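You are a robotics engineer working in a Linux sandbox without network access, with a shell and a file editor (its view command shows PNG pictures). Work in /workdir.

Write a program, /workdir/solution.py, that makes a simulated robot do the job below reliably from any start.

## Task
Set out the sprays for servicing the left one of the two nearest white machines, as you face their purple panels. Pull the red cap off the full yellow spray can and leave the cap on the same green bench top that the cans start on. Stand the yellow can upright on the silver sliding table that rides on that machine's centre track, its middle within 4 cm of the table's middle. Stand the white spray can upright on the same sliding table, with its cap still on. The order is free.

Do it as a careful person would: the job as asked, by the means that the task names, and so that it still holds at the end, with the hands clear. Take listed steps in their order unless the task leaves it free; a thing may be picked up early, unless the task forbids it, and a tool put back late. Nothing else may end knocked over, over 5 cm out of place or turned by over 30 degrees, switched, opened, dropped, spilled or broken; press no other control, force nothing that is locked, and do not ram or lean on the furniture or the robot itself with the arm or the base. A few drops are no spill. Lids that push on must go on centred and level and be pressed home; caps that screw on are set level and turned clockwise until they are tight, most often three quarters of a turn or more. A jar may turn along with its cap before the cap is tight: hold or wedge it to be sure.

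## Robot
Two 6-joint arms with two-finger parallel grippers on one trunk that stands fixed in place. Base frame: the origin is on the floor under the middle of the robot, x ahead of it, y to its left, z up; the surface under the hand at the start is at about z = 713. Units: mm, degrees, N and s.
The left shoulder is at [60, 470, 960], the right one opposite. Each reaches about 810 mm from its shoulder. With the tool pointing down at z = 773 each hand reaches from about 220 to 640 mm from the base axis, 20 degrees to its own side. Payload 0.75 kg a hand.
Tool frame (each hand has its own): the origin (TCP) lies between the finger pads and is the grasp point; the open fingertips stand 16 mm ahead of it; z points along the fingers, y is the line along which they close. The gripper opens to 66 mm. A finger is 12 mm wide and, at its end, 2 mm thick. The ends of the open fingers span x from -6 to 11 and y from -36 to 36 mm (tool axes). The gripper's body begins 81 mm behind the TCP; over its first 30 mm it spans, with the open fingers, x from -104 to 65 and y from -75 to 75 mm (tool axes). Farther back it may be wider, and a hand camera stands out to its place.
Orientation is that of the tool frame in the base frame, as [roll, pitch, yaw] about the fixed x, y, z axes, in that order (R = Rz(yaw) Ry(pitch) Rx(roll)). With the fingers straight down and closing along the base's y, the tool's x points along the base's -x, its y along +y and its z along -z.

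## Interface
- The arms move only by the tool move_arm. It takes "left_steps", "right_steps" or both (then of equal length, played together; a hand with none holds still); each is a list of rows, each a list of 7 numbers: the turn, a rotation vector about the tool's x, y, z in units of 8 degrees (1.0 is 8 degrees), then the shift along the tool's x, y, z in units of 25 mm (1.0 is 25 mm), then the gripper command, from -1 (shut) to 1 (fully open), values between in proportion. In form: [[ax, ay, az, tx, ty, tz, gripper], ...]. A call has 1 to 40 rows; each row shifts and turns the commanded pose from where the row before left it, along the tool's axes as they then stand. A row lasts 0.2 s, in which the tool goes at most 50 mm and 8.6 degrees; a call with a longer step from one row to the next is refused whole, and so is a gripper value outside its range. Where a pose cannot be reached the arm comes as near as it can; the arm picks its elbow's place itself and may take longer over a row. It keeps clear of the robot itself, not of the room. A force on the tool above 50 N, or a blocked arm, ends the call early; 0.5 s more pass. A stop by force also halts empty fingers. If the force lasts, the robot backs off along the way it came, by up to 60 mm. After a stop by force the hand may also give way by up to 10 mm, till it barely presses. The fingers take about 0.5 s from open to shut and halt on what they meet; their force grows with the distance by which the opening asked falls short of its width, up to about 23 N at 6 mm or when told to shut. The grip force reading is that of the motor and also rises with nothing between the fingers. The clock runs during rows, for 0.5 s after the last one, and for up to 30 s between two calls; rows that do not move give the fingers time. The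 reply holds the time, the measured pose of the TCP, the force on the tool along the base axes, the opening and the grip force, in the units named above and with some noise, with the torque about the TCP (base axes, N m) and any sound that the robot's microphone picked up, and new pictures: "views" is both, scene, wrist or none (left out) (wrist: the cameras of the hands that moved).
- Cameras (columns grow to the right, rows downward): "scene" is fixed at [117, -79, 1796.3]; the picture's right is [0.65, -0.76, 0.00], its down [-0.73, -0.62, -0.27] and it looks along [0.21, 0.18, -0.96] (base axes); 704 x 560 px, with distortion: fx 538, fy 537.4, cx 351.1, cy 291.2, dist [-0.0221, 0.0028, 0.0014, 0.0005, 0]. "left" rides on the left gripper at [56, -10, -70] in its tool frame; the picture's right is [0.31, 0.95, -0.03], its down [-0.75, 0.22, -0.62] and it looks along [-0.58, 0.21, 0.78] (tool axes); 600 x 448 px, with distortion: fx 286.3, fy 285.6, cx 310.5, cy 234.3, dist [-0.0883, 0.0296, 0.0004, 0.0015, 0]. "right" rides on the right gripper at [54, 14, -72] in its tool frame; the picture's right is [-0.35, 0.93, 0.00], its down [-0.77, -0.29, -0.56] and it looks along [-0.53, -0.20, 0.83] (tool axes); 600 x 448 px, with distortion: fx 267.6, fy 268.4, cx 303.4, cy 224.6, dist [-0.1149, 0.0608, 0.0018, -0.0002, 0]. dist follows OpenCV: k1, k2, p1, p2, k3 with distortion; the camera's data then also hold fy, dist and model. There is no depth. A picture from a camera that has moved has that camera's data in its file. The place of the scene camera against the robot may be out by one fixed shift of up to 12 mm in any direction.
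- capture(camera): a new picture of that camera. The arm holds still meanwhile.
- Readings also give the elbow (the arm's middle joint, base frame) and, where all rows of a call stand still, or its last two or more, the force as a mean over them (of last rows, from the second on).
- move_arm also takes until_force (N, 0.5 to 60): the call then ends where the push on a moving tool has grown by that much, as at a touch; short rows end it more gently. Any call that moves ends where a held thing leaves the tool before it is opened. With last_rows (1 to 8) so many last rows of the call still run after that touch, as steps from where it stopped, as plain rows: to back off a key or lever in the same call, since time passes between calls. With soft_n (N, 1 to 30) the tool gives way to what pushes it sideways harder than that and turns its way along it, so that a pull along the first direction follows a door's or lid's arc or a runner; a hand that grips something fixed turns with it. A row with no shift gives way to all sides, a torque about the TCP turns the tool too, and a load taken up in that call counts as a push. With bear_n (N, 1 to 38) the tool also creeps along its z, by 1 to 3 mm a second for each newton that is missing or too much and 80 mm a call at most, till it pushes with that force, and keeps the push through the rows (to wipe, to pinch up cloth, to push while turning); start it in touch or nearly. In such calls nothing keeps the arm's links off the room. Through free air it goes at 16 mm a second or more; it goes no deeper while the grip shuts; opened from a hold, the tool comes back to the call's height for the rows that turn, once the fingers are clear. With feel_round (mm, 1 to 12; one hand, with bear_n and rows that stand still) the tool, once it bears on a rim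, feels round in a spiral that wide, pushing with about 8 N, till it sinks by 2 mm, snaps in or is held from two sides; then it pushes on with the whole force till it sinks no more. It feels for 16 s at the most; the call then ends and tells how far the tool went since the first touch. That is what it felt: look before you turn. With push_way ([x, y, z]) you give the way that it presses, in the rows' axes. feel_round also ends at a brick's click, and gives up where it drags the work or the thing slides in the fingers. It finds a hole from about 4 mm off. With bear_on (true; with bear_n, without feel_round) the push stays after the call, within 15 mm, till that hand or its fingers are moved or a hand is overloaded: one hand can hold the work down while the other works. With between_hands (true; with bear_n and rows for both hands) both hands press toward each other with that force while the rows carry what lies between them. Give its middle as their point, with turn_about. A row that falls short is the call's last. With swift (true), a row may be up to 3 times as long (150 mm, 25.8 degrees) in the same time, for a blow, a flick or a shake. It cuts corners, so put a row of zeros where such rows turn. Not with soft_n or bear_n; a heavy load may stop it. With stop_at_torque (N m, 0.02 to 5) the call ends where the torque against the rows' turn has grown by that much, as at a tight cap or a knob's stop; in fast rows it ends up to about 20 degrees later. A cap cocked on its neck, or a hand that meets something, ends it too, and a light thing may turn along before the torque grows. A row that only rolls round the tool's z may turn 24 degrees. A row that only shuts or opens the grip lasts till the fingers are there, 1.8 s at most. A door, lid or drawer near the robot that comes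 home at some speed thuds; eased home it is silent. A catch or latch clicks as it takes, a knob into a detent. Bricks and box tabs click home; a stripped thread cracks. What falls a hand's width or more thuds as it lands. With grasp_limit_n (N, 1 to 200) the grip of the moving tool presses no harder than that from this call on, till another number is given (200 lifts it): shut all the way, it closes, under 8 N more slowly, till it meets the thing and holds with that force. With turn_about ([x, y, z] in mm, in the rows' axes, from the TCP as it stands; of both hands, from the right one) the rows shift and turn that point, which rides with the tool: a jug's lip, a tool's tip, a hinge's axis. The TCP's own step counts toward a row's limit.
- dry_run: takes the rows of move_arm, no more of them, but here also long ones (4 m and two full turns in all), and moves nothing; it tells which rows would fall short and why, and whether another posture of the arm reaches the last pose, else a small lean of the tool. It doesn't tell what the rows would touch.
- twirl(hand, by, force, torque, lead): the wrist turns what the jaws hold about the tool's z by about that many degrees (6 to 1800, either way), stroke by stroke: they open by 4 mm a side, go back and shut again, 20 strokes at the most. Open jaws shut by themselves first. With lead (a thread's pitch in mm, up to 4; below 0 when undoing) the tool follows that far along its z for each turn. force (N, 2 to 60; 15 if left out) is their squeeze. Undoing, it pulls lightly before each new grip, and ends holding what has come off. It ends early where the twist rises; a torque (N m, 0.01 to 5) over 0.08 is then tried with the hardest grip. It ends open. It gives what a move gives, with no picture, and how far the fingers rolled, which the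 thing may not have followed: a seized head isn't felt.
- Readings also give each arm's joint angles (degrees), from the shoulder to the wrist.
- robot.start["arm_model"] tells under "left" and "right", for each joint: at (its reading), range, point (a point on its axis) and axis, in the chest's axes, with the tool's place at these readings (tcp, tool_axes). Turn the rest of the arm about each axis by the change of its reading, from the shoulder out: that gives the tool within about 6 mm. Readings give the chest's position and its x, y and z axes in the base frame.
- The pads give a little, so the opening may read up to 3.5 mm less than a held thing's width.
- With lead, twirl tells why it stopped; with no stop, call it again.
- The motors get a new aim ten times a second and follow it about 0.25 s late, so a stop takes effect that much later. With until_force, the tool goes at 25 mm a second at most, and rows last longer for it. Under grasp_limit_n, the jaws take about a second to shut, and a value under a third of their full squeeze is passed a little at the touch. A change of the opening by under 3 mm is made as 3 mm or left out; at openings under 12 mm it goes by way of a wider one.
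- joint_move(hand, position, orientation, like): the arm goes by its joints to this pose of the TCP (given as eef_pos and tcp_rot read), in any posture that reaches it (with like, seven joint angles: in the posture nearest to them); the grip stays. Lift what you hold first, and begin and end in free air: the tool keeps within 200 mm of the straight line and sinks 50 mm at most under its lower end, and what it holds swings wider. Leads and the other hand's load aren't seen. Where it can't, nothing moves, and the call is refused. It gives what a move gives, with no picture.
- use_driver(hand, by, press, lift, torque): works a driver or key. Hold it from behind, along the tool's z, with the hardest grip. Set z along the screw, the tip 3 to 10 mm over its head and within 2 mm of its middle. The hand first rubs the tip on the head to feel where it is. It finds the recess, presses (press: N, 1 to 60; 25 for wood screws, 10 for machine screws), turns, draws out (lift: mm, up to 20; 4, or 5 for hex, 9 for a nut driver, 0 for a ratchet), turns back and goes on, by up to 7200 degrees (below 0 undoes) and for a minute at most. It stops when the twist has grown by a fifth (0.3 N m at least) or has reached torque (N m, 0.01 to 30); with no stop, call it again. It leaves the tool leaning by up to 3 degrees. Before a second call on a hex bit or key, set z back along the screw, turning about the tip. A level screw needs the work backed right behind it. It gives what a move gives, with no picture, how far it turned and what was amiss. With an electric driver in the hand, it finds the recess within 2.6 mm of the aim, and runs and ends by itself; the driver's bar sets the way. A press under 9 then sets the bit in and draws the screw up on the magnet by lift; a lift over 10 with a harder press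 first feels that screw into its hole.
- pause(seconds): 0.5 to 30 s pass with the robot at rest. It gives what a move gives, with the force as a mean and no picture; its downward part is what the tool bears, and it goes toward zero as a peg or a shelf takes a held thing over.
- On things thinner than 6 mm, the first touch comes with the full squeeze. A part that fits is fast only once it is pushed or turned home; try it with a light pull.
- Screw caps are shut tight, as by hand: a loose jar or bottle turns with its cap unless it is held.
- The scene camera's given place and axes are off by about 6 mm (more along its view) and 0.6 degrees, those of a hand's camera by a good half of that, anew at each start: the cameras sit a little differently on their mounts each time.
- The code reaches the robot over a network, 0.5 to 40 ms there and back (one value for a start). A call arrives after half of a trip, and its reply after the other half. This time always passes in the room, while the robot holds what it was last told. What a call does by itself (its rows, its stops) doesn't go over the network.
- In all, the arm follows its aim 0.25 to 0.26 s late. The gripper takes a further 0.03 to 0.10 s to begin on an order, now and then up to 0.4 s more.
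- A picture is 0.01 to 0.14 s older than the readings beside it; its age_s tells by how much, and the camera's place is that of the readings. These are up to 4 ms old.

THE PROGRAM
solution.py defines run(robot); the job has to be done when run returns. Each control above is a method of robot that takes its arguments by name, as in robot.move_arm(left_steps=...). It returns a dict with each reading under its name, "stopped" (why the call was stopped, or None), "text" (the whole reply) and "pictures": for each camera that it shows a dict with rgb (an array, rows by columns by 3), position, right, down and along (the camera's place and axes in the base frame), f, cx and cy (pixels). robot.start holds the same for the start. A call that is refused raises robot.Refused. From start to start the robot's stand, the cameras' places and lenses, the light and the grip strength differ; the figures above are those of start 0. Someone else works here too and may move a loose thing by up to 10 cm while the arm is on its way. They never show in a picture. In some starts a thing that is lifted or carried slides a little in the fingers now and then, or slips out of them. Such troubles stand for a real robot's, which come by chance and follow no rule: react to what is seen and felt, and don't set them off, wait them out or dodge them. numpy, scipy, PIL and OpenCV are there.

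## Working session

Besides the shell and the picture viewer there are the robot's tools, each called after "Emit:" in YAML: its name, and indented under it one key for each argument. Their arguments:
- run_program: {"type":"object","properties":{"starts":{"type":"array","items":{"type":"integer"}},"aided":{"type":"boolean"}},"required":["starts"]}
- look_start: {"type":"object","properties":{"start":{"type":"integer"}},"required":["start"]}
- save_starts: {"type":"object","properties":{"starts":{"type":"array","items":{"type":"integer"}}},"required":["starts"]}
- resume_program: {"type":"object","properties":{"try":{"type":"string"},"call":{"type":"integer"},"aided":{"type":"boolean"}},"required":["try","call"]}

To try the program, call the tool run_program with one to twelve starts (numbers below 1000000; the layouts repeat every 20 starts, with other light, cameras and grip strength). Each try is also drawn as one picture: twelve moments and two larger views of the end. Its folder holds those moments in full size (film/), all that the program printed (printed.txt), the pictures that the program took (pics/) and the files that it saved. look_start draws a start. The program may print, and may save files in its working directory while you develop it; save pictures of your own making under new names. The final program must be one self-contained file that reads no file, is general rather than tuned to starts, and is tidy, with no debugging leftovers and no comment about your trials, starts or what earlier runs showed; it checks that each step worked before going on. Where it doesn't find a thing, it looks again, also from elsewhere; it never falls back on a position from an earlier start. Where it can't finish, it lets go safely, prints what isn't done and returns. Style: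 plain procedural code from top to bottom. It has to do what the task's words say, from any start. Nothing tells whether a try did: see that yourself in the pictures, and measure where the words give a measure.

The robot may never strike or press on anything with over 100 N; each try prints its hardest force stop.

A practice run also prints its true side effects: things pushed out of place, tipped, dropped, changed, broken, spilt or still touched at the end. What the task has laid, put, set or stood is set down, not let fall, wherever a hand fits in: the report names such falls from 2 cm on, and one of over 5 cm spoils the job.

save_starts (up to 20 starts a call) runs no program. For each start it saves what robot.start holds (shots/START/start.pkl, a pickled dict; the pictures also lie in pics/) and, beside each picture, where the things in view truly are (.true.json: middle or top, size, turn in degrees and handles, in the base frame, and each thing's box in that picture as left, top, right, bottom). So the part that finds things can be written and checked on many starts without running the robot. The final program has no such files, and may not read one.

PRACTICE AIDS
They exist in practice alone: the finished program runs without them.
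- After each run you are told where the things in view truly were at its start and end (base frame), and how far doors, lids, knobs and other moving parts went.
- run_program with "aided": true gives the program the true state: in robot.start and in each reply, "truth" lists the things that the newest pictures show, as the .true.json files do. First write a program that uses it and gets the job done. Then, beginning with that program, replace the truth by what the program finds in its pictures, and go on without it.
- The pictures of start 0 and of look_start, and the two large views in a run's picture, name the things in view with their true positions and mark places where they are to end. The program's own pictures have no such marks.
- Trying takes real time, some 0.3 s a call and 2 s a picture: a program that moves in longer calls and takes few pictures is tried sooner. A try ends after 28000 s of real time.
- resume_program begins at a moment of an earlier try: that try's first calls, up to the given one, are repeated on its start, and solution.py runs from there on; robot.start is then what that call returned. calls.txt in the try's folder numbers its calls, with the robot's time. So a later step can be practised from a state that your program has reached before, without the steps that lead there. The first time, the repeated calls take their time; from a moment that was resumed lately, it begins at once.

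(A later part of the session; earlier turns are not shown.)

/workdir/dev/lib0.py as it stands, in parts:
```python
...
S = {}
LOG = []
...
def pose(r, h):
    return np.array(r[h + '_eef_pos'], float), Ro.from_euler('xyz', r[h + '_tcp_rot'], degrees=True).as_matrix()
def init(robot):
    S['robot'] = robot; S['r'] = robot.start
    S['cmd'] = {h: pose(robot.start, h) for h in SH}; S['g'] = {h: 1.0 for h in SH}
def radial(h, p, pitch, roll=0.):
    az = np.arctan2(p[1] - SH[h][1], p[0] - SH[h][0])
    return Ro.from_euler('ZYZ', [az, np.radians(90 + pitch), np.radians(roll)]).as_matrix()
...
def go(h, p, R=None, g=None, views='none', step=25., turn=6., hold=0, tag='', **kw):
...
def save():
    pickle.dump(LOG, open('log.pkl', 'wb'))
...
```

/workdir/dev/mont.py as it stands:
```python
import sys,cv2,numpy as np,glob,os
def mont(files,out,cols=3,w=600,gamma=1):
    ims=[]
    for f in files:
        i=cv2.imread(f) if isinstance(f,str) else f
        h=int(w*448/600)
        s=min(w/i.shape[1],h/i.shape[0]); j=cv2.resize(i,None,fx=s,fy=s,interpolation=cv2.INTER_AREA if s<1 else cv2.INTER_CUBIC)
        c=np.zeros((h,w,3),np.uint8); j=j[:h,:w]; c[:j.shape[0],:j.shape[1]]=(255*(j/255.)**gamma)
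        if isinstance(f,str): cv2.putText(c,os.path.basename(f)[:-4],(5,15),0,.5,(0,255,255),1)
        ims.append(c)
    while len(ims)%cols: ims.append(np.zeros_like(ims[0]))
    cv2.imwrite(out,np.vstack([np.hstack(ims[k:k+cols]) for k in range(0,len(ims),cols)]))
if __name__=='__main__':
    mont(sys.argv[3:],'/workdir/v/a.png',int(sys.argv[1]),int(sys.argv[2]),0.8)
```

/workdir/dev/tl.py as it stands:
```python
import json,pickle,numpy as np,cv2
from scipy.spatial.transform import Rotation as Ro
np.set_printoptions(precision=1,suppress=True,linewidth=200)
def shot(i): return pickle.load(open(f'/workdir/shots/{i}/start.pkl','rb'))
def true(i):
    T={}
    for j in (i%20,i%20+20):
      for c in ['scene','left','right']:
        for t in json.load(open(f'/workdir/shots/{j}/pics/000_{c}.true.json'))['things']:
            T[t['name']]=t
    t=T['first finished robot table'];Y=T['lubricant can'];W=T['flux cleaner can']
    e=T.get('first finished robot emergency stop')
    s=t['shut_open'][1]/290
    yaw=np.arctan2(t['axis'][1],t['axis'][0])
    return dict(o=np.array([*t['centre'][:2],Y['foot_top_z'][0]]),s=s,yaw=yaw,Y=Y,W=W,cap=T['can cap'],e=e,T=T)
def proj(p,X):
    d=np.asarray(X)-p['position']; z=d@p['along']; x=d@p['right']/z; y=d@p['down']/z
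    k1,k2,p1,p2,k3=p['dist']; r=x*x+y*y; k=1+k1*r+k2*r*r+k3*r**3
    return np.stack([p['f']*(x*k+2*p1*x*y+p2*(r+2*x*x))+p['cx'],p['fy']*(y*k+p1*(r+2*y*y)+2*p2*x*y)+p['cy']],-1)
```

View /workdir/v/a.png

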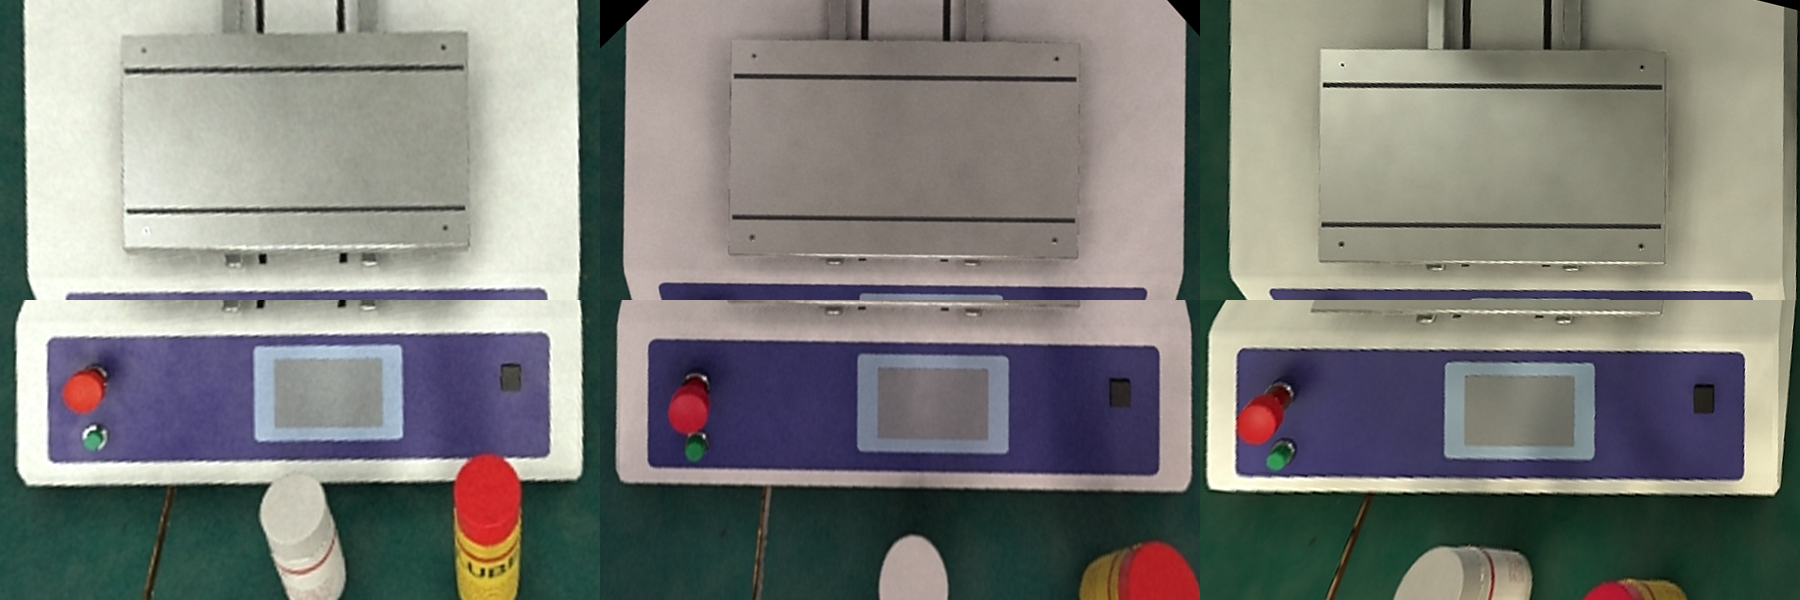

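```bash
cd /workdir/dev; cat > vis0.py <<'EOF'
import numpy as np, cv2
from scipy.spatial.transform import Rotation as Ro
from scipy.optimize import least_squares
def mkview(p, tool=None, gap=66):
    rgb = p['rgb'].astype(np.float32)
    sm = cv2.GaussianBlur(rgb, (0, 0), 1.0)
    hi, lo = sm.max(2), sm.min(2)
    m = (lo > 0.6 * hi) & (hi < 245)
    m &= hi > np.percentile(hi[m], 75)
    w = np.median(sm[m], 0)
    v = dict(img=rgb * (w.mean() / w), raw=p['rgb'], white=w.mean(), p=np.array(p['position'], float), R=Ro.from_matrix(np.array([p['right'], p['down'], p['along']]).T).as_matrix(),
             f=np.array([p['f'], p['fy']]), c=np.array([p['cx'], p['cy']]), dist=np.array(p['dist']))
    v['free'] = np.ones(rgb.shape[:2], np.uint8)
    v['pivot'] = v['p']
    if tool is not None:
        v['pivot'] = tool[0]; v['tool'] = tool
        for sg in (-1, 1):
            F = np.array([[x, sg * (gap / 2 + y), z] for y, z, xs in [(-2, 19, (-8, 11)), (5, 19, (-8, 11)), (-1, -58, (-22, 22)), (48, -50, (-22, 22))] for x in xs])
            F = (F[:, None, None] + (F[None, :, None] - F[:, None, None]) * np.linspace(0, 1, 12)[:, None]).reshape(-1, 3)
            uv = project(v, F @ tool[1].T + tool[0])
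            cv2.fillConvexPoly(v['free'], cv2.convexHull(uv.astype(np.int32)), 0)
    return v
def project(v, X):
    d = (X - v['p']) @ v['R']
    xy = d[..., :2] / np.maximum(d[..., 2:], 1.0)
    x, y = xy[..., 0], xy[..., 1]
    k1, k2, p1, p2, k3 = v['dist']
    r = np.minimum(x * x + y * y, 3.0)
    k = 1 + r * (k1 + r * (k2 + r * k3))
    return np.stack([x * k + 2 * p1 * x * y + p2 * (r + 2 * x * x), y * k + p1 * (r + 2 * y * y) + 2 * p2 * x * y], -1) * v['f'] + v['c']
def sample(img, uv):
    uv = np.clip(uv, -100, 5000).astype(np.float32)
    return cv2.remap(img, uv[..., 0], uv[..., 1], cv2.INTER_LINEAR)
def purple(c):
    r, g, b = c[..., 0] + 4, c[..., 1] + 4, c[..., 2] + 4
    return np.clip((b / np.maximum(g, r) - 1.1) / 0.15, 0, 1) * np.clip((r / g - 0.8) / 0.15, 0, 1)
def moved(v, d):
    Q = Ro.from_rotvec(d[3:6], degrees=True).as_matrix()
    o = dict(v, p=v['pivot'] + d[:3] + Q @ (v['p'] - v['pivot']), R=Q @ v['R'], pivot=v['pivot'] + d[:3])
    if 'tool' in v: o['tool'] = (o['pivot'], Q @ v['tool'][1])
    return o
G0 = dict(px=-195, ang=38, v0=-14, v1=110, py=250, s0=3, s1=99, sy0=-103, sy1=44, sh=1, tz=203.5, tx=70, ky=40, kz=165)
def machine_edges(g):
    up = np.array([np.sin(np.radians(g['ang'])), 0, np.cos(np.radians(g['ang']))]); n = np.array([-up[2], 0, up[0]])
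    on = lambda y, v, h=0: np.array([g['px'], y, 80]) + v * up + h * n
    L = []
    c = [on(-g['py'], g['v0']), on(g['py'], g['v0']), on(g['py'], g['v1']), on(-g['py'], g['v1'])]
    L += [(c[i], c[(i + 1) % 4], 0, (30, 10)[i % 2]) for i in range(4)]
    c = [on(g['sy1'], g['s0'], g['sh']), on(g['sy0'], g['s0'], g['sh']), on(g['sy0'], g['s1'], g['sh']), on(g['sy1'], g['s1'], g['sh'])]
    L += [(c[i], c[(i + 1) % 4], 0, (10, 8)[i % 2]) for i in range(4)]
    for sg in (-1, 1):
        L.append((np.array([sg * g['tx'], -170, g['tz']]), np.array([sg * g['tx'], 170, g['tz']]), 1, 20))
        L.append((np.array([150, sg * g['ky'], g['kz']]), np.array([380, sg * g['ky'], g['kz']]), 1, 10))
    P, T, K = [], [], []
    for a, b, k, m in L:
        l = np.linalg.norm(b - a); t = (b - a) / l
        P.append(a + np.linspace(10, l - 10, m)[:, None] * t); T.append(np.tile(t, (m, 1))); K += [k] * m
    return np.vstack(P), np.vstack(T), np.array(K)
def find_edges(v, P, T, K, reach):
    uv = project(v, P); t = project(v, P + T) - uv; t /= np.linalg.norm(t, axis=1, keepdims=True) + 1e-9
    n = np.stack([t[:, 1], -t[:, 0]], 1)
    s = np.arange(-reach - 4, reach + 4.1, 0.5)
    at = uv[:, None] + s[None, :, None] * n[:, None]
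    c = sum(sample(v['img'], at + k * t[:, None]) for k in (-2, -1, 0, 1, 2)) / 5
    free = sample(v['free'].astype(np.float32), at) > 0.99
    from scipy.ndimage import gaussian_filter1d as gf
    lum = c[..., :2].mean(2)
    step = gf(lum, 1.6, axis=1, order=1)[:, 8:-8] * 6 * purple(c)[:, 2:-14] / (lum[:, 14:-2] + 20)
    l2 = gf(lum, 1.6, axis=1)
    side = np.minimum(l2[:, :-16], l2[:, 16:])
    line = (side - gf(lum, 2.5, axis=1)[:, 8:-8]) / (side + 20)
    line2 = gf(lum, 3, axis=1, order=2)[:, 8:-8] * 20 / (side + 20) * (line > 0.1)
    resp = np.where(K[:, None] == 0, step, line2) * (free[:, :-16] & free[:, 16:])
    raw = np.where(K[:, None] == 0, gf(lum, 1.6, axis=1, order=1), gf(lum, 3, axis=1, order=2))[:, 7:-7]
    peak = (raw[:, 1:-1] >= raw[:, :-2]) & (raw[:, 1:-1] > raw[:, 2:])
    resp = resp * peak
    s = s[8:-8]
    j = (resp * (1 - 0.4 * (s / reach) ** 2)).argmax(1); i = np.arange(len(j))
    a, b, c2 = raw[i, j], raw[i, j + 1], raw[i, j + 2]
    off = s[j] + 0.25 * (a - c2) / np.minimum(a - 2 * b + c2, -1e-6)
    ok = resp[i, j] > 0.1
    return uv + off[:, None] * n, n, ok
def track(v, P, T, K, sig, reaches=(30, 20, 10, 5, 3), d=None):
    d = np.zeros(6) if d is None else d
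    for reach in reaches:
        q, n, ok = find_edges(moved(v, d), P, T, K, reach)
        sc = max(0.5, reach / 6)
        def res(d):
            e = ((project(moved(v, d), P[ok]) - q[ok]) * n[ok]).sum(1) / sc
            return np.r_[np.sign(e) * np.sqrt(np.log1p(e * e)), d / sig]
        d = least_squares(res, d, x_scale=sig, max_nfev=15).x
    e = ((project(moved(v, d), P) - q) * n).sum(1)
    return d, q, n, ok & (abs(e) < 1.5), e
def draw(v, P, q=None, ok=None, z=1):
    im = cv2.resize(v['raw'][..., ::-1].copy(), None, fx=z, fy=z, interpolation=cv2.INTER_CUBIC)
    cs, _ = cv2.findContours(cv2.resize(v['free'], None, fx=z, fy=z), cv2.RETR_LIST, cv2.CHAIN_APPROX_SIMPLE); cv2.drawContours(im, cs, -1, (255, 255, 0), 1)
    for i, u in enumerate(project(v, P)):
        if abs(u).max() < 3000: cv2.circle(im, tuple(np.round((u + .5) * z - .5).astype(int).tolist()), 1, (0, 255, 0) if ok is None or ok[i] else (0, 0, 255), -1)
    return im
EOF
cat > t2.py <<'EOF'
from tl import *
from vis0 import *
from mont import mont
import scipy.sparse as sp
V=[]
for i in range(40):
    t=true(i);d=shot(i);R=Ro.from_euler('z',t['yaw']).as_matrix()
    for c in ('scene','left','right'):
        tool=None if c=='scene' else (np.array(d[c+'_eef_pos']),Ro.from_euler('xyz',d[c+'_tcp_rot'],degrees=True).as_matrix())
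        if c=='scene' and d['pictures'][c]['along'][2]>-.7: continue
        if tool and abs(tool[0][1])>300: continue
        V.append(dict(v=mkview(d['pictures'][c],tool),R=R,t=t,name=(i,c),sig=np.array([8,8,8,.5,.5,.5]) if c=='scene' else np.array([8,8,8,3,3,3.]),d=np.zeros(6)))
g=dict(G0);keys=[k for k in g if k!='tz']
for it in range(3):
    P,T,K=machine_edges(g);U=[]
    for w in V:
        W=P@w['R'].T*w['t']['s']+w['t']['o']
        w['d'],w['q'],w['n'],w['ok'],e=track(w['v'],W,T@w['R'].T,K,w['sig'],d=w['d']);w['W']=W
        w['rms']=np.sqrt(np.mean(e[w['ok']]**2))
        if w['ok'].sum()>70:U.append(w)
    print(len(V),len(U),np.mean([w['rms'] for w in U]))
    def res(x):
        P,_,_=machine_edges(dict(g,**dict(zip(keys,x))));o=[]
        for k,w in enumerate(U):
            d=x[len(keys)+6*k:][:6];ok=w['ok']
            o+=[((project(moved(w['v'],d),P[ok]@w['R'].T*w['t']['s']+w['t']['o'])-w['q'][ok])*w['n'][ok]).sum(1)/.5,d/w['sig']]
        return np.concatenate(o)
    x=np.r_[[g[k] for k in keys],np.concatenate([w['d'] for w in U])]
    for _ in range(3):
        r=res(x);J=np.zeros((len(r),len(x)));own=np.concatenate([[k]*(w['ok'].sum()+6) for k,w in enumerate(U)])
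        for j in range(len(keys)):
            y=x.copy();y[j]+=1e-3;J[:,j]=(res(y)-r)/1e-3
        for j in range(6):
            y=x.copy();y[len(keys)+j::6]+=1e-3;J[np.arange(len(r)),len(keys)+6*own+j]=(res(y)-r)/1e-3
        w=1/(1+r*r/4);x=x-np.linalg.solve(J.T@(J*w[:,None]),J.T@(w*r))
    g.update(zip(keys,x));print({k:round(float(v),1) for k,v in g.items()})
for w in V[:45]: print(w['name'],w['d'],w['ok'].sum(),'%.2f'%w['rms'])
mont([draw(moved(w['v'],w['d']),w['W'],ok=w['ok']) for w in V[:6]],'../v/a.png')
EOF
time python3 t2.py
```

```text
69 54 0.4650068249969626
{'px': -190.0, 'ang': 38.3, 'v0': -28.1, 'v1': 99.9, 'py': 255.3, 's0': -7.6, 's1': 89.3, 'sy0': -105.4, 'sy1': 45.4, 'sh': 1.4, 'tz': 203.5, 'tx': 70.3, 'ky': 42.1, 'kz': 168.3}
69 61 0.10047165894374009
{'px': -189.7, 'ang': 38.3, 'v0': -28.4, 'v1': 99.5, 'py': 255.3, 's0': -7.8, 's1': 89.0, 'sy0': -105.4, 'sy1': 45.4, 'sh': 1.4, 'tz': 203.5, 'tx': 70.3, 'ky': 42.1, 'kz': 168.8}
69 61 0.09772434334780514
{'px': -189.7, 'ang': 38.3, 'v0': -28.4, 'v1': 99.5, 'py': 255.3, 's0': -7.8, 's1': 89.0, 'sy0': -105.4, 'sy1': 45.4, 'sh': 1.4, 'tz': 203.5, 'tx': 70.3, 'ky': 42.1, 'kz': 168.8}
(0, 'scene') [ -3.3   1.1 -12.3   0.1   0.1  -0.4] 124 0.07
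(0, 'left') [-8.2 -5.7  8.5 -5.6 -0.6  1.6] 156 0.11
(0, 'right') [ 7.  -8.7  2.9 -1.7  1.2  1.3] 74 0.07
(1, 'scene') [-11.   -0.8   6.3   0.1   0.3  -0.6] 176 0.13
(2, 'left') [ 2.3 18.9  0.4  2.3  0.6 -1.5] 58 0.65
(2, 'right') [ 3.9 -5.3  5.3 -1.1 -0.2 -1.7] 39 0.07
(3, 'scene') [-0.3  2.3  0.6 -0.6 -0.5 -0.3] 160 0.08
(3, 'left') [ 1.4 -2.8  2.9 -1.   0.3  0.4] 100 0.15
(4, 'scene') [-6.5 -2.  -9.4  0.1 -0.4  0.6] 175 0.06
(5, 'scene') [ 6.5  6.9 -0.1  0.2  0.  -0.3] 164 0.12
(6, 'scene') [-2.   2.8 -8.7 -0.1 -0.3  0.6] 160 0.12
(6, 'left') [ 2.4 -2.3 -0.6 -1.   0.   1.4] 119 0.06
(7, 'left') [ 5.2  6.6  4.9  3.3  1.4 -3.7] 132 0.07
(7, 'right') [ 1.2  3.4  2.8 -1.5 -2.3  3.4] 89 0.10
(8, 'left') [ 0.1 -0.2  0.5 -2.8  2.1 -3.7] 121 0.06
(8, 'right') [-2.2  2.6  9.3  0.5 -1.6 -3.7] 42 0.09
(9, 'left') [ 1.8  4.1  1.   2.3 -0.5 -3. ] 135 0.11
(9, 'right') [-3.2  4.2  1.6  1.6 -2.5 -1.9] 78 0.07
(10, 'left') [ 1.   1.1  2.6 -0.6  1.9 -3. ] 117 0.13
(10, 'right') [-2.  -4.1  5.8 -0.2  1.8 -0.7] 98 0.14
(11, 'left') [ 2.4  9.6 -1.7 -0.8  2.1 -2.7] 112 0.07
(11, 'right') [ 5.6 -7.8  8.3 -0.3  4.  -6.1] 76 0.11
(12, 'left') [-2.1 -5.6  1.1  1.  -3.5 -3.3] 111 0.07
(12, 'right') [ 6.   2.3  5.8  0.3 -1.9  1.9] 76 0.18
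(13, 'scene') [ 0.2 -6.8  6.3 -0.3 -0.4  0.3] 159 0.15
(15, 'scene') [ 0.8  0.9 -7.9 -0.2 -0.   0.1] 168 0.06
(15, 'left') [ 5.6  7.8  4.   2.3 -2.   2.9] 102 0.11
(15, 'right') [ 1.2 -3.9  8.1  0.1  2.5  0.8] 67 0.22
(16, 'scene') [ -7.3   1.4 -11.5   0.5   0.2   0.4] 176 0.07
(17, 'left') [11.3  9.1 -1.1  2.8 -0.1 -0.6] 114 0.07
(17, 'right') [ -9.  -23.    3.7  -3.7  -4.3   2.7] 46 0.54
(18, 'scene') [-3.2  0.7 -6.7  0.  -0.4 -0. ] 173 0.05
(19, 'left') [ 3.1  6.1 -3.6 -0.2  1.7 -0.9] 111 0.11
(19, 'right') [-5.4  0.7  6.4  2.3  1.1  0.1] 80 0.09
(20, 'scene') [-1.5  3.5 -6.5 -0.1  0.4 -0.3] 120 0.07
(20, 'left') [-9.6 -9.2  5.6 -6.1  0.3  1.6] 138 0.07
(20, 'right') [ 2.4 -4.4  0.5 -1.5  1.4  1.1] 75 0.06
(21, 'scene') [-1.6  2.5 -2.9  0.2 -0.4  0.1] 175 0.08
(22, 'left') [-3.  54.8  2.8 -0.   0.8 -4.1] 80 0.44
(22, 'right') [ 2.6 -2.5  4.7 -0.6 -0.5 -1.8] 54 0.05
(23, 'scene') [-8.2  3.5 16.5 -0.  -0.2  0. ] 173 0.04
(24, 'scene') [-5.3 -4.8  6.9 -0.2  0.  -0.4] 172 0.06
(25, 'scene') [-5.8 -2.1  3.8  0.1 -0.  -0.1] 149 0.23
(26, 'scene') [ 0.7  9.3 -5.7  0.4 -0.1 -0.1] 167 0.12
(26, 'left') [ 2.3  2.6  4.  -1.1 -0.2  1.5] 99 0.07
real	0m10.906s
user	0m11.308s
sys	0m0.578s
```

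View /workdir/v/a.png

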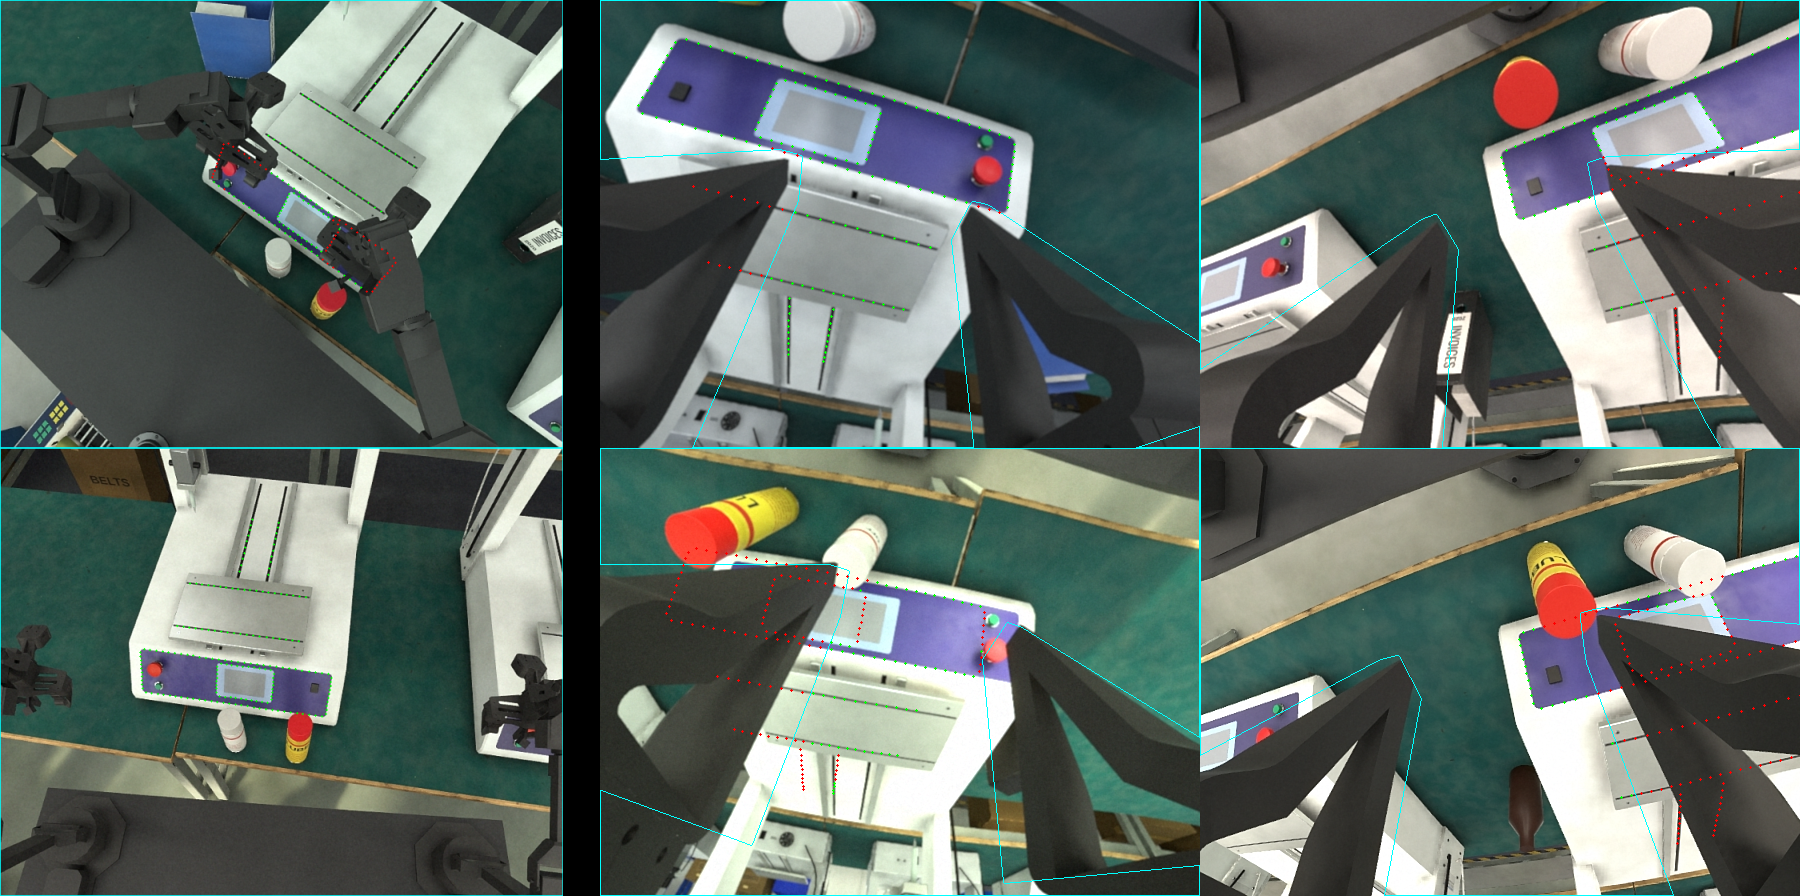

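```bash
cd /workdir/dev; sed -i "s/^G0 = .*/G0 = {'px': -189.7, 'ang': 38.3, 'v0': -28.4, 'v1': 99.5, 'py': 255.3, 's0': -7.8, 's1': 89.0, 'sy0': -105.4, 'sy1': 45.4, 'sh': 1.4, 'tz': 203.5, 'tx': 70.3, 'ky': 42.1, 'kz': 168.8}/" vis0.py
cat >> vis0.py <<'EOF'
def track_multi(v, W, T, K, sig, d0=None, n=8):
    rng = np.random.default_rng(0); best = None
    for k in range(n):
        d = (np.zeros(6) if d0 is None else d0) + (k > 0) * np.r_[0, 0, 0, rng.normal(0, 3, 3)]
        o = track(v, W, T, K, sig, d=d)
        sc = (o[3] & (abs(o[4]) < .5)).sum()
        if best is None or sc > best[0]: best = (sc, o)
    return best[1]
def fk(m, q):
    p = np.array(m['tcp'], float); R = np.array(m['tool_axes']).T
    for j in range(6, -1, -1):
        Q = Ro.from_rotvec(np.array(m['axis'][j]) * (q[j] - m['at'][j]), degrees=True).as_matrix(); c = np.array(m['point'][j])
        p = c + Q @ (p - c); R = Q @ R
    return p + [0, 0, 960], R
EOF
cat > t3.py <<'EOF'
from tl import *
from vis0 import *
from lib0 import pose
from mont import mont
import sys
L=pickle.load(open(sys.argv[1]+'/log.pkl','rb'));i=int(sys.argv[1].split('start')[1])
t=true(i);R=Ro.from_euler('z',t['yaw']).as_matrix();P,T,K=machine_edges(G0);W=P@R.T*t['s']+t['o'];ims=[]
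for h in ('left','right'):
  D=[];m=shot(i%20)['arm_model'][h]
  for tag,_,cmd,r in L:
    if h not in r['pictures']: continue
    tool=pose(r,h);v=mkview(r['pictures'][h],tool,r[h+'_finger_gap'])
    d,q,n,ok,e=track_multi(v,W,T@R.T,K,np.array([10,10,10,4,4,4.]))
    if ok.sum()<40: continue
    J=np.array(r[h+'_joint angles']);pf,Rf=fk(m,J)
    print(h[0],J.round().astype(int),d,'tool',tool[1].T@d[:3],tool[1].T@d[3:],ok.sum(),'%.2f'%np.sqrt(np.mean(e[ok]**2)),'fk %.1f'%np.linalg.norm(pf-tool[0]))
    if np.sqrt(np.mean(e[ok]**2))<.3:D.append((J,moved(v,d)['tool']))
    ims.append(draw(moved(v,d),W,ok=ok))
  if len(D)<4: continue
  for name,sg in (('joints',[3]*6+[3]*3+[.3]*3),('tool',[.01]*6+[10]*3+[4]*3),('both',[2]*6+[10]*3+[4]*3)):
    def res(x):
        o=[x/sg]
        for J,(p,Q) in D:
            pf,Rf=fk(m,J+np.insert(x[:6],2,0));pf=pf+Rf@x[6:9];Rf=Rf@Ro.from_rotvec(x[9:],degrees=True).as_matrix()
            o+=[(pf-p)/1,Ro.from_matrix(Rf@Q.T).as_rotvec(degrees=True)/.3]
        return np.concatenate(o)
    s=least_squares(res,np.zeros(12));e=s.fun[12:].reshape(-1,6);print(name,s.x,np.sqrt((e**2).mean(0))*[1,1,1,.3,.3,.3])
EOF
python3 t3.py ../runs/004_start0
```

```text
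l [ 53   8   0  51   0 110   0] [-7.8 -4.3 11.  -5.8 -0.2  0.6] tool [ -0.7  -8.8 -11.1] [ 3.2 -4.7 -1.3] 137 0.16 fk 0.3
l [53  1  0 64  0 95 90] [-11.1  -4.2  12.9  -5.7  -0.    0.9] tool [ 11.4  -1.1 -13.3] [ 4.6  2.9 -2. ] 124 0.14 fk 0.4
l [ 55 -26   0 108   0  39 170] [-14.3   2.9  19.9  -6.3   1.1   0.8] tool [ 13.4   8.  -19.1] [-0.8  4.8 -4.3] 127 0.18 fk 0.3
l [ 38 -21   0 118   2  12 168] [-12.8   5.6  18.1  -6.1  -0.8   1.3] tool [ 13.1   1.4 -18.7] [ 0.6  4.4 -4.5] 108 0.15 fk 0.4
l [ 38   4   0 103   9   4 162] [-10.3   9.1  18.2  -5.9  -1.1   2.1] tool [ 12.   -2.8 -19.2] [ 1.3  4.3 -4.4] 51 0.11 fk 0.4
l [ 61 -34   0 142   1  12 167] [-11.5   0.8  21.2  -6.4   1.4   1.1] tool [ 16.9   6.4 -16. ] [-0.2  5.1 -4.3] 90 0.19 fk 0.3
l [ 61 -21   0 155  -2 -15 171] [-17.7  -1.3  19.4  -6.1   1.4  -0.4] tool [ 16.   13.6 -15.8] [-1.5  5.  -3.3] 60 0.08 fk 0.2
l [ 61 -21   0 155  -1 -15 170] [-8.   3.4 18.8 -5.5  0.3  2.7] tool [ 13.9   3.  -15.1] [ 1.8  4.4 -3.8] 67 0.13 fk 0.6
l [ 61 -21   0 155  -3 -15 172] [-7.8  3.1 18.6 -5.6  0.7  3.1] tool [ 13.8   3.1 -14.7] [ 1.9  4.4 -4.4] 66 0.15 fk 0.3
l [ 61 -20   0 155  -4 -15 173] [-8.   3.2 18.3 -5.7  0.8  3.1] tool [ 13.5   3.2 -14.7] [ 1.8  4.4 -4.4] 69 0.15 fk 0.8
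l [ 61 -21   0 155  -1 -15 170] [-7.2  3.2 18.4 -5.6  0.6  3.2] tool [ 13.6   2.5 -14.5] [ 2.   4.3 -4.4] 76 0.15 fk 0.6
l [ 61 -20   0 155  -2 -15 171] [-7.8  4.5 18.7 -5.7  0.8  3.1] tool [ 13.3   2.4 -15.8] [ 1.9  4.4 -4.5] 71 0.10 fk 0.2
joints [ 0.4 -1.9  1.7  2.2 -4.3  2.3  3.6  4.3 -7.5  0.3  0.1 -0. ] [3.1 3.2 2.  0.3 0.3 1. ]
tool [  0.   -0.   -0.    0.   -0.    0.   12.2   2.5 -15.5   1.4   3.6  -3.8] [3.6 5.9 1.5 2.4 1.5 1.4]
both [ 0.4 -1.7  1.6  2.2 -4.2  0.5  3.9  4.2 -8.1  0.4  0.2 -1.9] [3.1 3.2 2.  0.3 0.2 1. ]
r [ 15 -21   0  85   1 106  -1] [ 2.  -4.   0.8 -0.6  1.6  1.3] tool [-0.9 -4.4 -0.7] [-0.1  1.8 -1.3] 62 0.10 fk 0.5
```

```bash
cd /workdir/dev; cat >> lib0.py <<'EOF'
def ori(az, pitch, roll=0.):
    return Ro.from_euler('ZYZ', [az, 90 + pitch, roll], degrees=True).as_matrix()
EOF
cat > e2.py <<'EOF'
def run(robot):
    init(robot)
    p = [300, -400, 1200]; go('right', p, radial('right', p, 80))
    h = 'left'
    for p, pitch, roll in [([300, 150, 1200], 70, -90), ([280, 150, 1200], 30, -170)]:
        go(h, p, radial(h, p, pitch, roll))
    p = np.array([262., 110, 950]); R = ori(-78, 35, -180)
    go(h, p + [0, 0, 150], R, views='wrist')
    go(h, p, R, views='both')
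    for k in range(2):
        r = robot.capture(camera='left'); print(r.keys()); r = dict(S['r'], pictures=r['pictures']); LOG.append(('cap', h, S['cmd'][h], r))
    for d in [(0, 0, 0)] * 2 + [(0, 1.5, 0)] * 6 + [(0, -1.5, 0)] * 6 + [(0, 0, 10)] * 3 + [(0, 0, -10)] * 3 + [(0, 25, 0), (0, -25, 0), (0, 0, 0), (25, 0, 0), (-25, 0, 0)]:
        p = p + R @ np.array(d)
        go(h, p, views='wrist')
    for g in (0.5, 1):
        go(h, p, g=g, views='wrist', hold=2)
    save()
EOF
cat lib0.py e2.py > ../solution.py
```

```text
(no output)
```

Emit:
run_program:
  starts: [0]
  aided: true

```text
start 0: the program ran to its end; ended at 34 s after 34 calls; force stops 0; side effects: none; picture: runs/005_start0/film.png
truly, at the start (base frame, mm): lubricant can middle [265.0, -82.0, 820.0], turned -70.0 degrees; first finished robot table middle [537.0, 107.0, 895.0], slid to 0.0 (shut 0.0, open 275.0); flux cleaner can middle [274.0, 67.0, 797.0], turned -159.0 degrees; can cap middle [265.0, -82.0, 913.0], turned -70.0 degrees; can cap middle [274.0, 67.0, 867.0], turned -159.0 degrees; first finished robot emergency stop middle [361.0, 291.0, 847.0], slid to 0.0 (shut 0.0, open 8.0); first finished robot start button middle [339.0, 290.0, 791.0], slid to -0.0 (shut 0.0, open 4.0)
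truly, at the end (base frame, mm): lubricant can middle [265.0, -82.0, 820.0], turned -70.0 degrees; first finished robot table middle [537.0, 107.0, 895.0], slid to 0.0 (shut 0.0, open 275.0); flux cleaner can middle [274.0, 67.0, 797.0], turned -159.0 degrees; can cap middle [274.0, 67.0, 867.0], turned -159.0 degrees; can cap middle [265.0, -82.0, 913.0], turned -70.0 degrees; first finished robot emergency stop middle [361.0, 291.0, 847.0], slid to 0.0 (shut 0.0, open 8.0); first finished robot start button middle [339.0, 290.0, 791.0], slid to -0.0 (shut 0.0, open 4.0); second finished robot emergency stop middle [398.0, -620.0, 847.0], slid to 0.0 (shut 0.0, open 8.0)
truly, parts that move: first finished robot table slides from 0 (shut) to 275 (open) mm: 0 at the start, 0 to 0 on the way, 0 at the end; first finished robot emergency stop slides from 0 (shut) to 8 (open) mm: 0 at the start, 0 to 0 on the way, 0 at the end; first finished robot start button slides from 0 (shut) to 4 (open) mm: -0 at the start, -0 to -0 on the way, -0 at the end; second finished robot emergency stop slides from 0 (shut) to 8 (open) mm: 0 at the start, 0 to 0 on the way, 0 at the end
 0. ] [ 0.   0.2 -0.2] F [6.2, -7.0, -0.9] gap 66.1 0.1 q [51, -5, 0, 136, 100, 22, 64] 
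 l t 19.9 p [257.  108.6 949.7] err [ 0.9 -0.2 -0.3] [0.1 0.  0.2] F [-2.0, -2.0, -0.4] gap 66.1 0.0 q [51, -5, 0, 136, 99, 22, 64] 
 l t 20.6 p [257.5 109.2 949.2] err [-0.1  0.1 -0.8] [ 0.1 -0.1  0.2] F [-1.0, -1.2, -1.6] gap 66.1 0.1 q [51, -5, 0, 136, 99, 22, 64] 
 l t 21.3 p [258.8 110.5 948.8] err [-0.3  1.1 -1.2] [ 0.  -0.2  0.1] F [-0.7, -2.9, -2.9] gap 66.1 0.0 q [50, -5, 0, 136, 98, 22, 64] 
 l t 22.1 p [259.3 111.  949. ] err [-1.2  1.3 -1. ] [ 0.1 -0.2  0. ] F [-2.9, -0.8, -1.5] gap 66.1 0.1 q [50, -5, 0, 136, 98, 22, 64] 
 l t 22.8 p [260.6 112.1 949. ] err [-1.4  2.1 -1. ] [ 0.1 -0.2  0.1] F [-6.7, 2.9, -3.0] gap 66.1 0.1 q [50, -5, 0, 136, 98, 23, 65] 
 l t 23.5 p [264.6 106.5 947.1] err [0.9 4.5 2.8] [ 0.3  0.2 -0. ] F [-5.0, 9.0, 1.4] gap 66.1 0.0 q [50, -3, 0, 135, 100, 23, 62] 
 l t 24.3 p [265.1  97.3 942.1] err [-0.3  3.3  3.6] [ 0.1  0.3 -0. ] F [-4.9, 10.5, 2.6] gap 66.1 0.0 q [51, -1, 0, 134, 103, 22, 60] 
 l t 25.0 p [266.2  89.8 936.2] err [-0.9  3.8  3.4] [0.  0.3 0.1] F [-4.7, 10.8, 2.2] gap 66.1 0.2 q [52, 1, 0, 133, 107, 22, 56] 
 l t 25.7 p [264.2  92.7 934.7] err [-1.2 -1.3 -3.8] [-0.2 -0.4 -0.1] F [6.9, -9.7, -4.7] gap 66.1 0.0 q [52, 0, 0, 134, 104, 22, 59] 
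 l t 26.5 p [264.8 100.8 939.9] err [ 1.1 -1.2 -4.4] [-0.  -0.5 -0.1] F [6.2, -10.9, -4.3] gap 66.1 0.0 q [51, -1, 0, 135, 101, 22, 61] 
 l t 27.2 p [263.1 108.3 945.6] err [ 1.1 -1.7 -4.4] [-0.  -0.4 -0.1] F [6.4, -11.4, -4.1] gap 66.1 0.0 q [50, -3, 0, 136, 98, 23, 64] 
 l t 27.9 p [239.2 104.7 946.2] err [ 1.7 -0.1 -3.8] [-0.1 -0.3 -0.2] F [8.9, -9.3, -3.0] gap 66.1 0.1 q [55, -6, 0, 138, 104, 20, 62] 
 l t 28.7 p [258.9 113.2 950.4] err [-3.1  3.2  0.4] [0.3 0.2 0.2] F [-8.1, 7.0, 0.9] gap 66.1 0.1 q [50, -5, 0, 137, 99, 23, 63] 
 l t 29.4 p [259.6 113.4 949.7] err [-2.4  3.4 -0.3] [0.2 0.1 0.2] F [-9.2, 5.7, 1.7] gap 66.1 0.0 q [50, -5, 0, 137, 99, 23, 64] 
 l t 30.2 p [264.1  99.1 966.6] err [-0.9  3.1 -3.9] [-0.2 -0.3 -0.3] F [-2.3, 6.1, -4.1] gap 66.1 0.1 q [51, -5, 0, 132, 88, 22, 77] 
 l t 31.0 p [262.7 109.5 955.8] err [ 0.7 -0.5  5.8] [0.2 0.6 0.6] F [1.0, -4.0, 3.9] gap 66.1 0.1 q [50, -5, 0, 136, 97, 23, 65] 
 l t 32.3 p [261.2 110.7 954.2] err [-0.8  0.7  4.2] [-0.   0.4  0.6] F [-1.1, -0.3, 1.5] gap 50.0 0.0 q [50, -5, 0, 136, 97, 23, 65] 
 l t 33.6 p [262.5 110.7 954.2] err [0.5 0.7 4.2] [0.3 0.5 0.3] F [3.3, -1.4, 3.5] gap 66.1 0.1 q [50, -5, 0, 136, 98, 23, 64]
```

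```bash
cd /workdir/dev; grep dict_keys ../runs/005_start0/printed.txt | head -1; cat > t4.py <<'EOF'
from tl import *
from vis0 import *
from lib0 import pose
from mont import mont
import sys
L=pickle.load(open(sys.argv[1]+'/log.pkl','rb'));i=int(sys.argv[1].split('start')[1])
t=true(i);R=Ro.from_euler('z',t['yaw']).as_matrix();P,T,K=machine_edges(G0);W=P@R.T*t['s']+t['o'];ims=[]
h='left';d=None;p0,R0=L[4][2]
for tag,_,cmd,r in L:
    if h not in r['pictures']: continue
    tool=pose(r,h);v=mkview(r['pictures'][h],tool,r[h+'_finger_gap'])
    d,q,n,ok,e=track_multi(v,W,T@R.T,K,np.array([10,10,10,4,4,4.]),d0=d,n=8 if d is None else 1)
    print(tag,'cmd',R0.T@(cmd[0]-p0),'read',R0.T@(tool[0]-p0),'err',tool[1].T@d[:3],tool[1].T@d[3:],ok.sum(),'%.2f'%np.sqrt(np.mean(e[ok]**2)),r['pictures'][h]['age_s'])
EOF
python3 t4.py ../runs/005_start0; cat >> lib0.py <<'EOF'
import builtins
def print(*a, **k):
    with open('out.txt', 'a') as f: builtins.print(*a, **k, file=f)
EOF
```

```text
dict_keys(['stopped', 'text', 'taken', 'truth', 'pictures'])
 cmd [122.9   0.  -86. ] read [127.2  -0.3 -92. ] err [ 10.6   2.  -17.4] [ 2.6  4.6 -4. ] 69 0.16 0.025
 cmd [0. 0. 0.] read [ 6.2 -3.1 -2.2] err [15.6  3.1 17.2] [ 4.3  0.  -4. ] 32 0.17 0.032
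cap cmd [0. 0. 0.] read [ 6.2 -3.1 -2.2] err [ -5.   -3.3 -14.1] [ 4.3 -0.4 -4.3] 52 0.11 0.029
cap cmd [0. 0. 0.] read [ 6.2 -3.1 -2.2] err [ -4.9  -3.8 -14. ] [ 4.3 -0.5 -4.4] 51 0.10 0.026
 cmd [0. 0. 0.] read [ 5.5 -2.9 -1.5] err [ -4.8  -3.7 -13.7] [ 4.2 -0.4 -4.5] 50 0.10 0.022
 cmd [0. 0. 0.] read [ 5.5 -2.9 -1.5] err [ -4.9  -3.7 -13.7] [ 4.2 -0.4 -4.5] 50 0.10 0.052
 cmd [0.  1.5 0. ] read [ 5.  -1.8 -1.4] err [ -4.8  -3.9 -13.8] [ 4.2 -0.4 -4.5] 50 0.11 0.026
 cmd [0. 3. 0.] read [ 2.8 -0.  -0.9] err [ -4.8  -3.8 -13.4] [ 4.2 -0.4 -4.5] 48 0.11 0.023
 cmd [0.  4.5 0. ] read [ 2.1  2.3 -0.3] err [ -4.8  -3.7 -13.7] [ 4.2 -0.5 -4.5] 49 0.12 0.029
 cmd [0. 6. 0.] read [ 2.3  3.4 -0. ] err [ -4.9  -3.5 -13.7] [ 4.2 -0.5 -4.5] 49 0.12 0.026
 cmd [0.  7.5 0. ] read [ 1.   3.8 -0.1] err [ -4.7  -4.1 -13.4] [ 4.1 -0.5 -4.6] 48 0.13 0.033
 cmd [0. 9. 0.] read [0.6 6.3 0.8] err [ -4.8  -4.2 -13.3] [ 4.1 -0.5 -4.6] 46 0.14 0.04
 cmd [0.  7.5 0. ] read [0.6 6.3 0.8] err [ -4.9  -3.8 -13.3] [ 4.1 -0.5 -4.6] 46 0.14 0.036
 cmd [0. 6. 0.] read [-0.1  5.2  0.4] err [ -5.2  -4.  -13.4] [ 4.1 -0.5 -4.6] 46 0.12 0.043
 cmd [0.  4.5 0. ] read [-0.7  4.6  0.3] err [ -4.9  -4.1 -13.5] [ 4.2 -0.5 -4.6] 47 0.12 0.04
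 cmd [0. 3. 0.] read [-1.6  3.  -0.3] err [ -4.7  -4.1 -13.4] [ 4.2 -0.5 -4.6] 47 0.14 0.037
 cmd [0.  1.5 0. ] read [-1.7  2.4 -0.7] err [ -4.8  -4.1 -13.4] [ 4.2 -0.5 -4.5] 47 0.11 0.043
 cmd [0. 0. 0.] read [-2.2  0.9 -1.3] err [ -4.9  -4.1 -13.5] [ 4.2 -0.4 -4.5] 47 0.12 0.04
 cmd [-0.  0. 10.] read [-0.1 -1.8  4.9] err [ -5.4  -4.5 -13.6] [ 4.1 -0.6 -4.6] 48 0.13 0.047
 cmd [-0.  0. 20.] read [ 1.  -0.4 15.2] err [ -6.   -3.8 -13.9] [ 4.1 -0.8 -4.6] 45 0.13 0.044
 cmd [-0.  0. 30.] read [ 0.5  0.1 24.8] err [ -6.6  -3.6 -13.4] [ 3.9 -1.1 -4.6] 43 0.16 0.04
 cmd [-0.  0. 20.] read [-2.6  1.4 23. ] err [ -5.9  -3.8 -12.9] [ 3.9 -1.  -4.7] 42 0.18 0.047
 cmd [-0.  0. 10.] read [-2.8 -0.8 13.6] err [ -5.7  -3.6 -13.2] [ 4.1 -0.7 -4.5] 47 0.15 0.044
 cmd [0. 0. 0.] read [-2.5 -0.7  4.1] err [ -4.8  -3.8 -13.3] [ 4.2 -0.5 -4.5] 47 0.14 0.051
 cmd [-0. 25. -0.] read [-2.9 23.4  2.5] err [ -5.   -3.9 -13.6] [ 4.  -0.8 -4.6] 39 0.15 0.048
 cmd [0. 0. 0.] read [-1.8  2.4 -3.3] err [ -5.3  -3.3 -13.6] [ 4.2 -0.5 -4.5] 47 0.13 0.044
 cmd [0. 0. 0.] read [-2.4  1.6 -3. ] err [ -5.2  -3.8 -13.7] [ 4.2 -0.5 -4.5] 47 0.11 0.051
 cmd [25.  0.  0.] read [20.   0.2 -0.4] err [ -2.2  -4.  -14.2] [ 4.4  0.5 -4.5] 50 0.11 0.048
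 cmd [0. 0. 0.] read [ 5.1 -0.6 -2.8] err [ -4.5  -3.7 -13.4] [ 4.2 -0.4 -4.5] 49 0.12 0.021
 cmd [0. 0. 0.] read [ 3.   0.6 -3.1] err [ -4.8  -4.  -13.4] [ 4.2 -0.4 -4.4] 45 0.11 0.051
 cmd [0. 0. 0.] read [ 3.1 -0.6 -2.9] err [ -4.8  -3.8 -13.7] [ 4.2 -0.4 -4.5] 49 0.11 0.048
```

```bash
cd /workdir/dev; cat > t5.py <<'EOF'
from tl import *
from vis0 import *
from lib0 import pose
L=pickle.load(open('../runs/004_start0/log.pkl','rb'));i=0
t=true(i);R=Ro.from_euler('z',t['yaw']).as_matrix();P,T,K=machine_edges(G0);W=P@R.T*t['s']+t['o'];ims=[]
a=L[8][3]['pictures']['left']['rgb'][0:280,220:460]
L=pickle.load(open('../runs/005_start0/log.pkl','rb'))
b=L[5][3]['pictures']['left']['rgb'];print(abs(b.astype(int)-L[4][3]['pictures']['left']['rgb']).mean(),abs(b.astype(int)-L[6][3]['pictures']['left']['rgb']).mean())
c=shot(11)['pictures']['scene']['rgb'][350:560,250:430]
cv2.imwrite('../v/a.png',np.hstack([cv2.resize(x,None,fx=840/len(x),fy=840/len(x),interpolation=cv2.INTER_CUBIC) for x in (a,b[:,150:450],c)])[...,::-1])
EOF
python3 t5.py
```

```text
5.211878720238095 2.91648685515873
```

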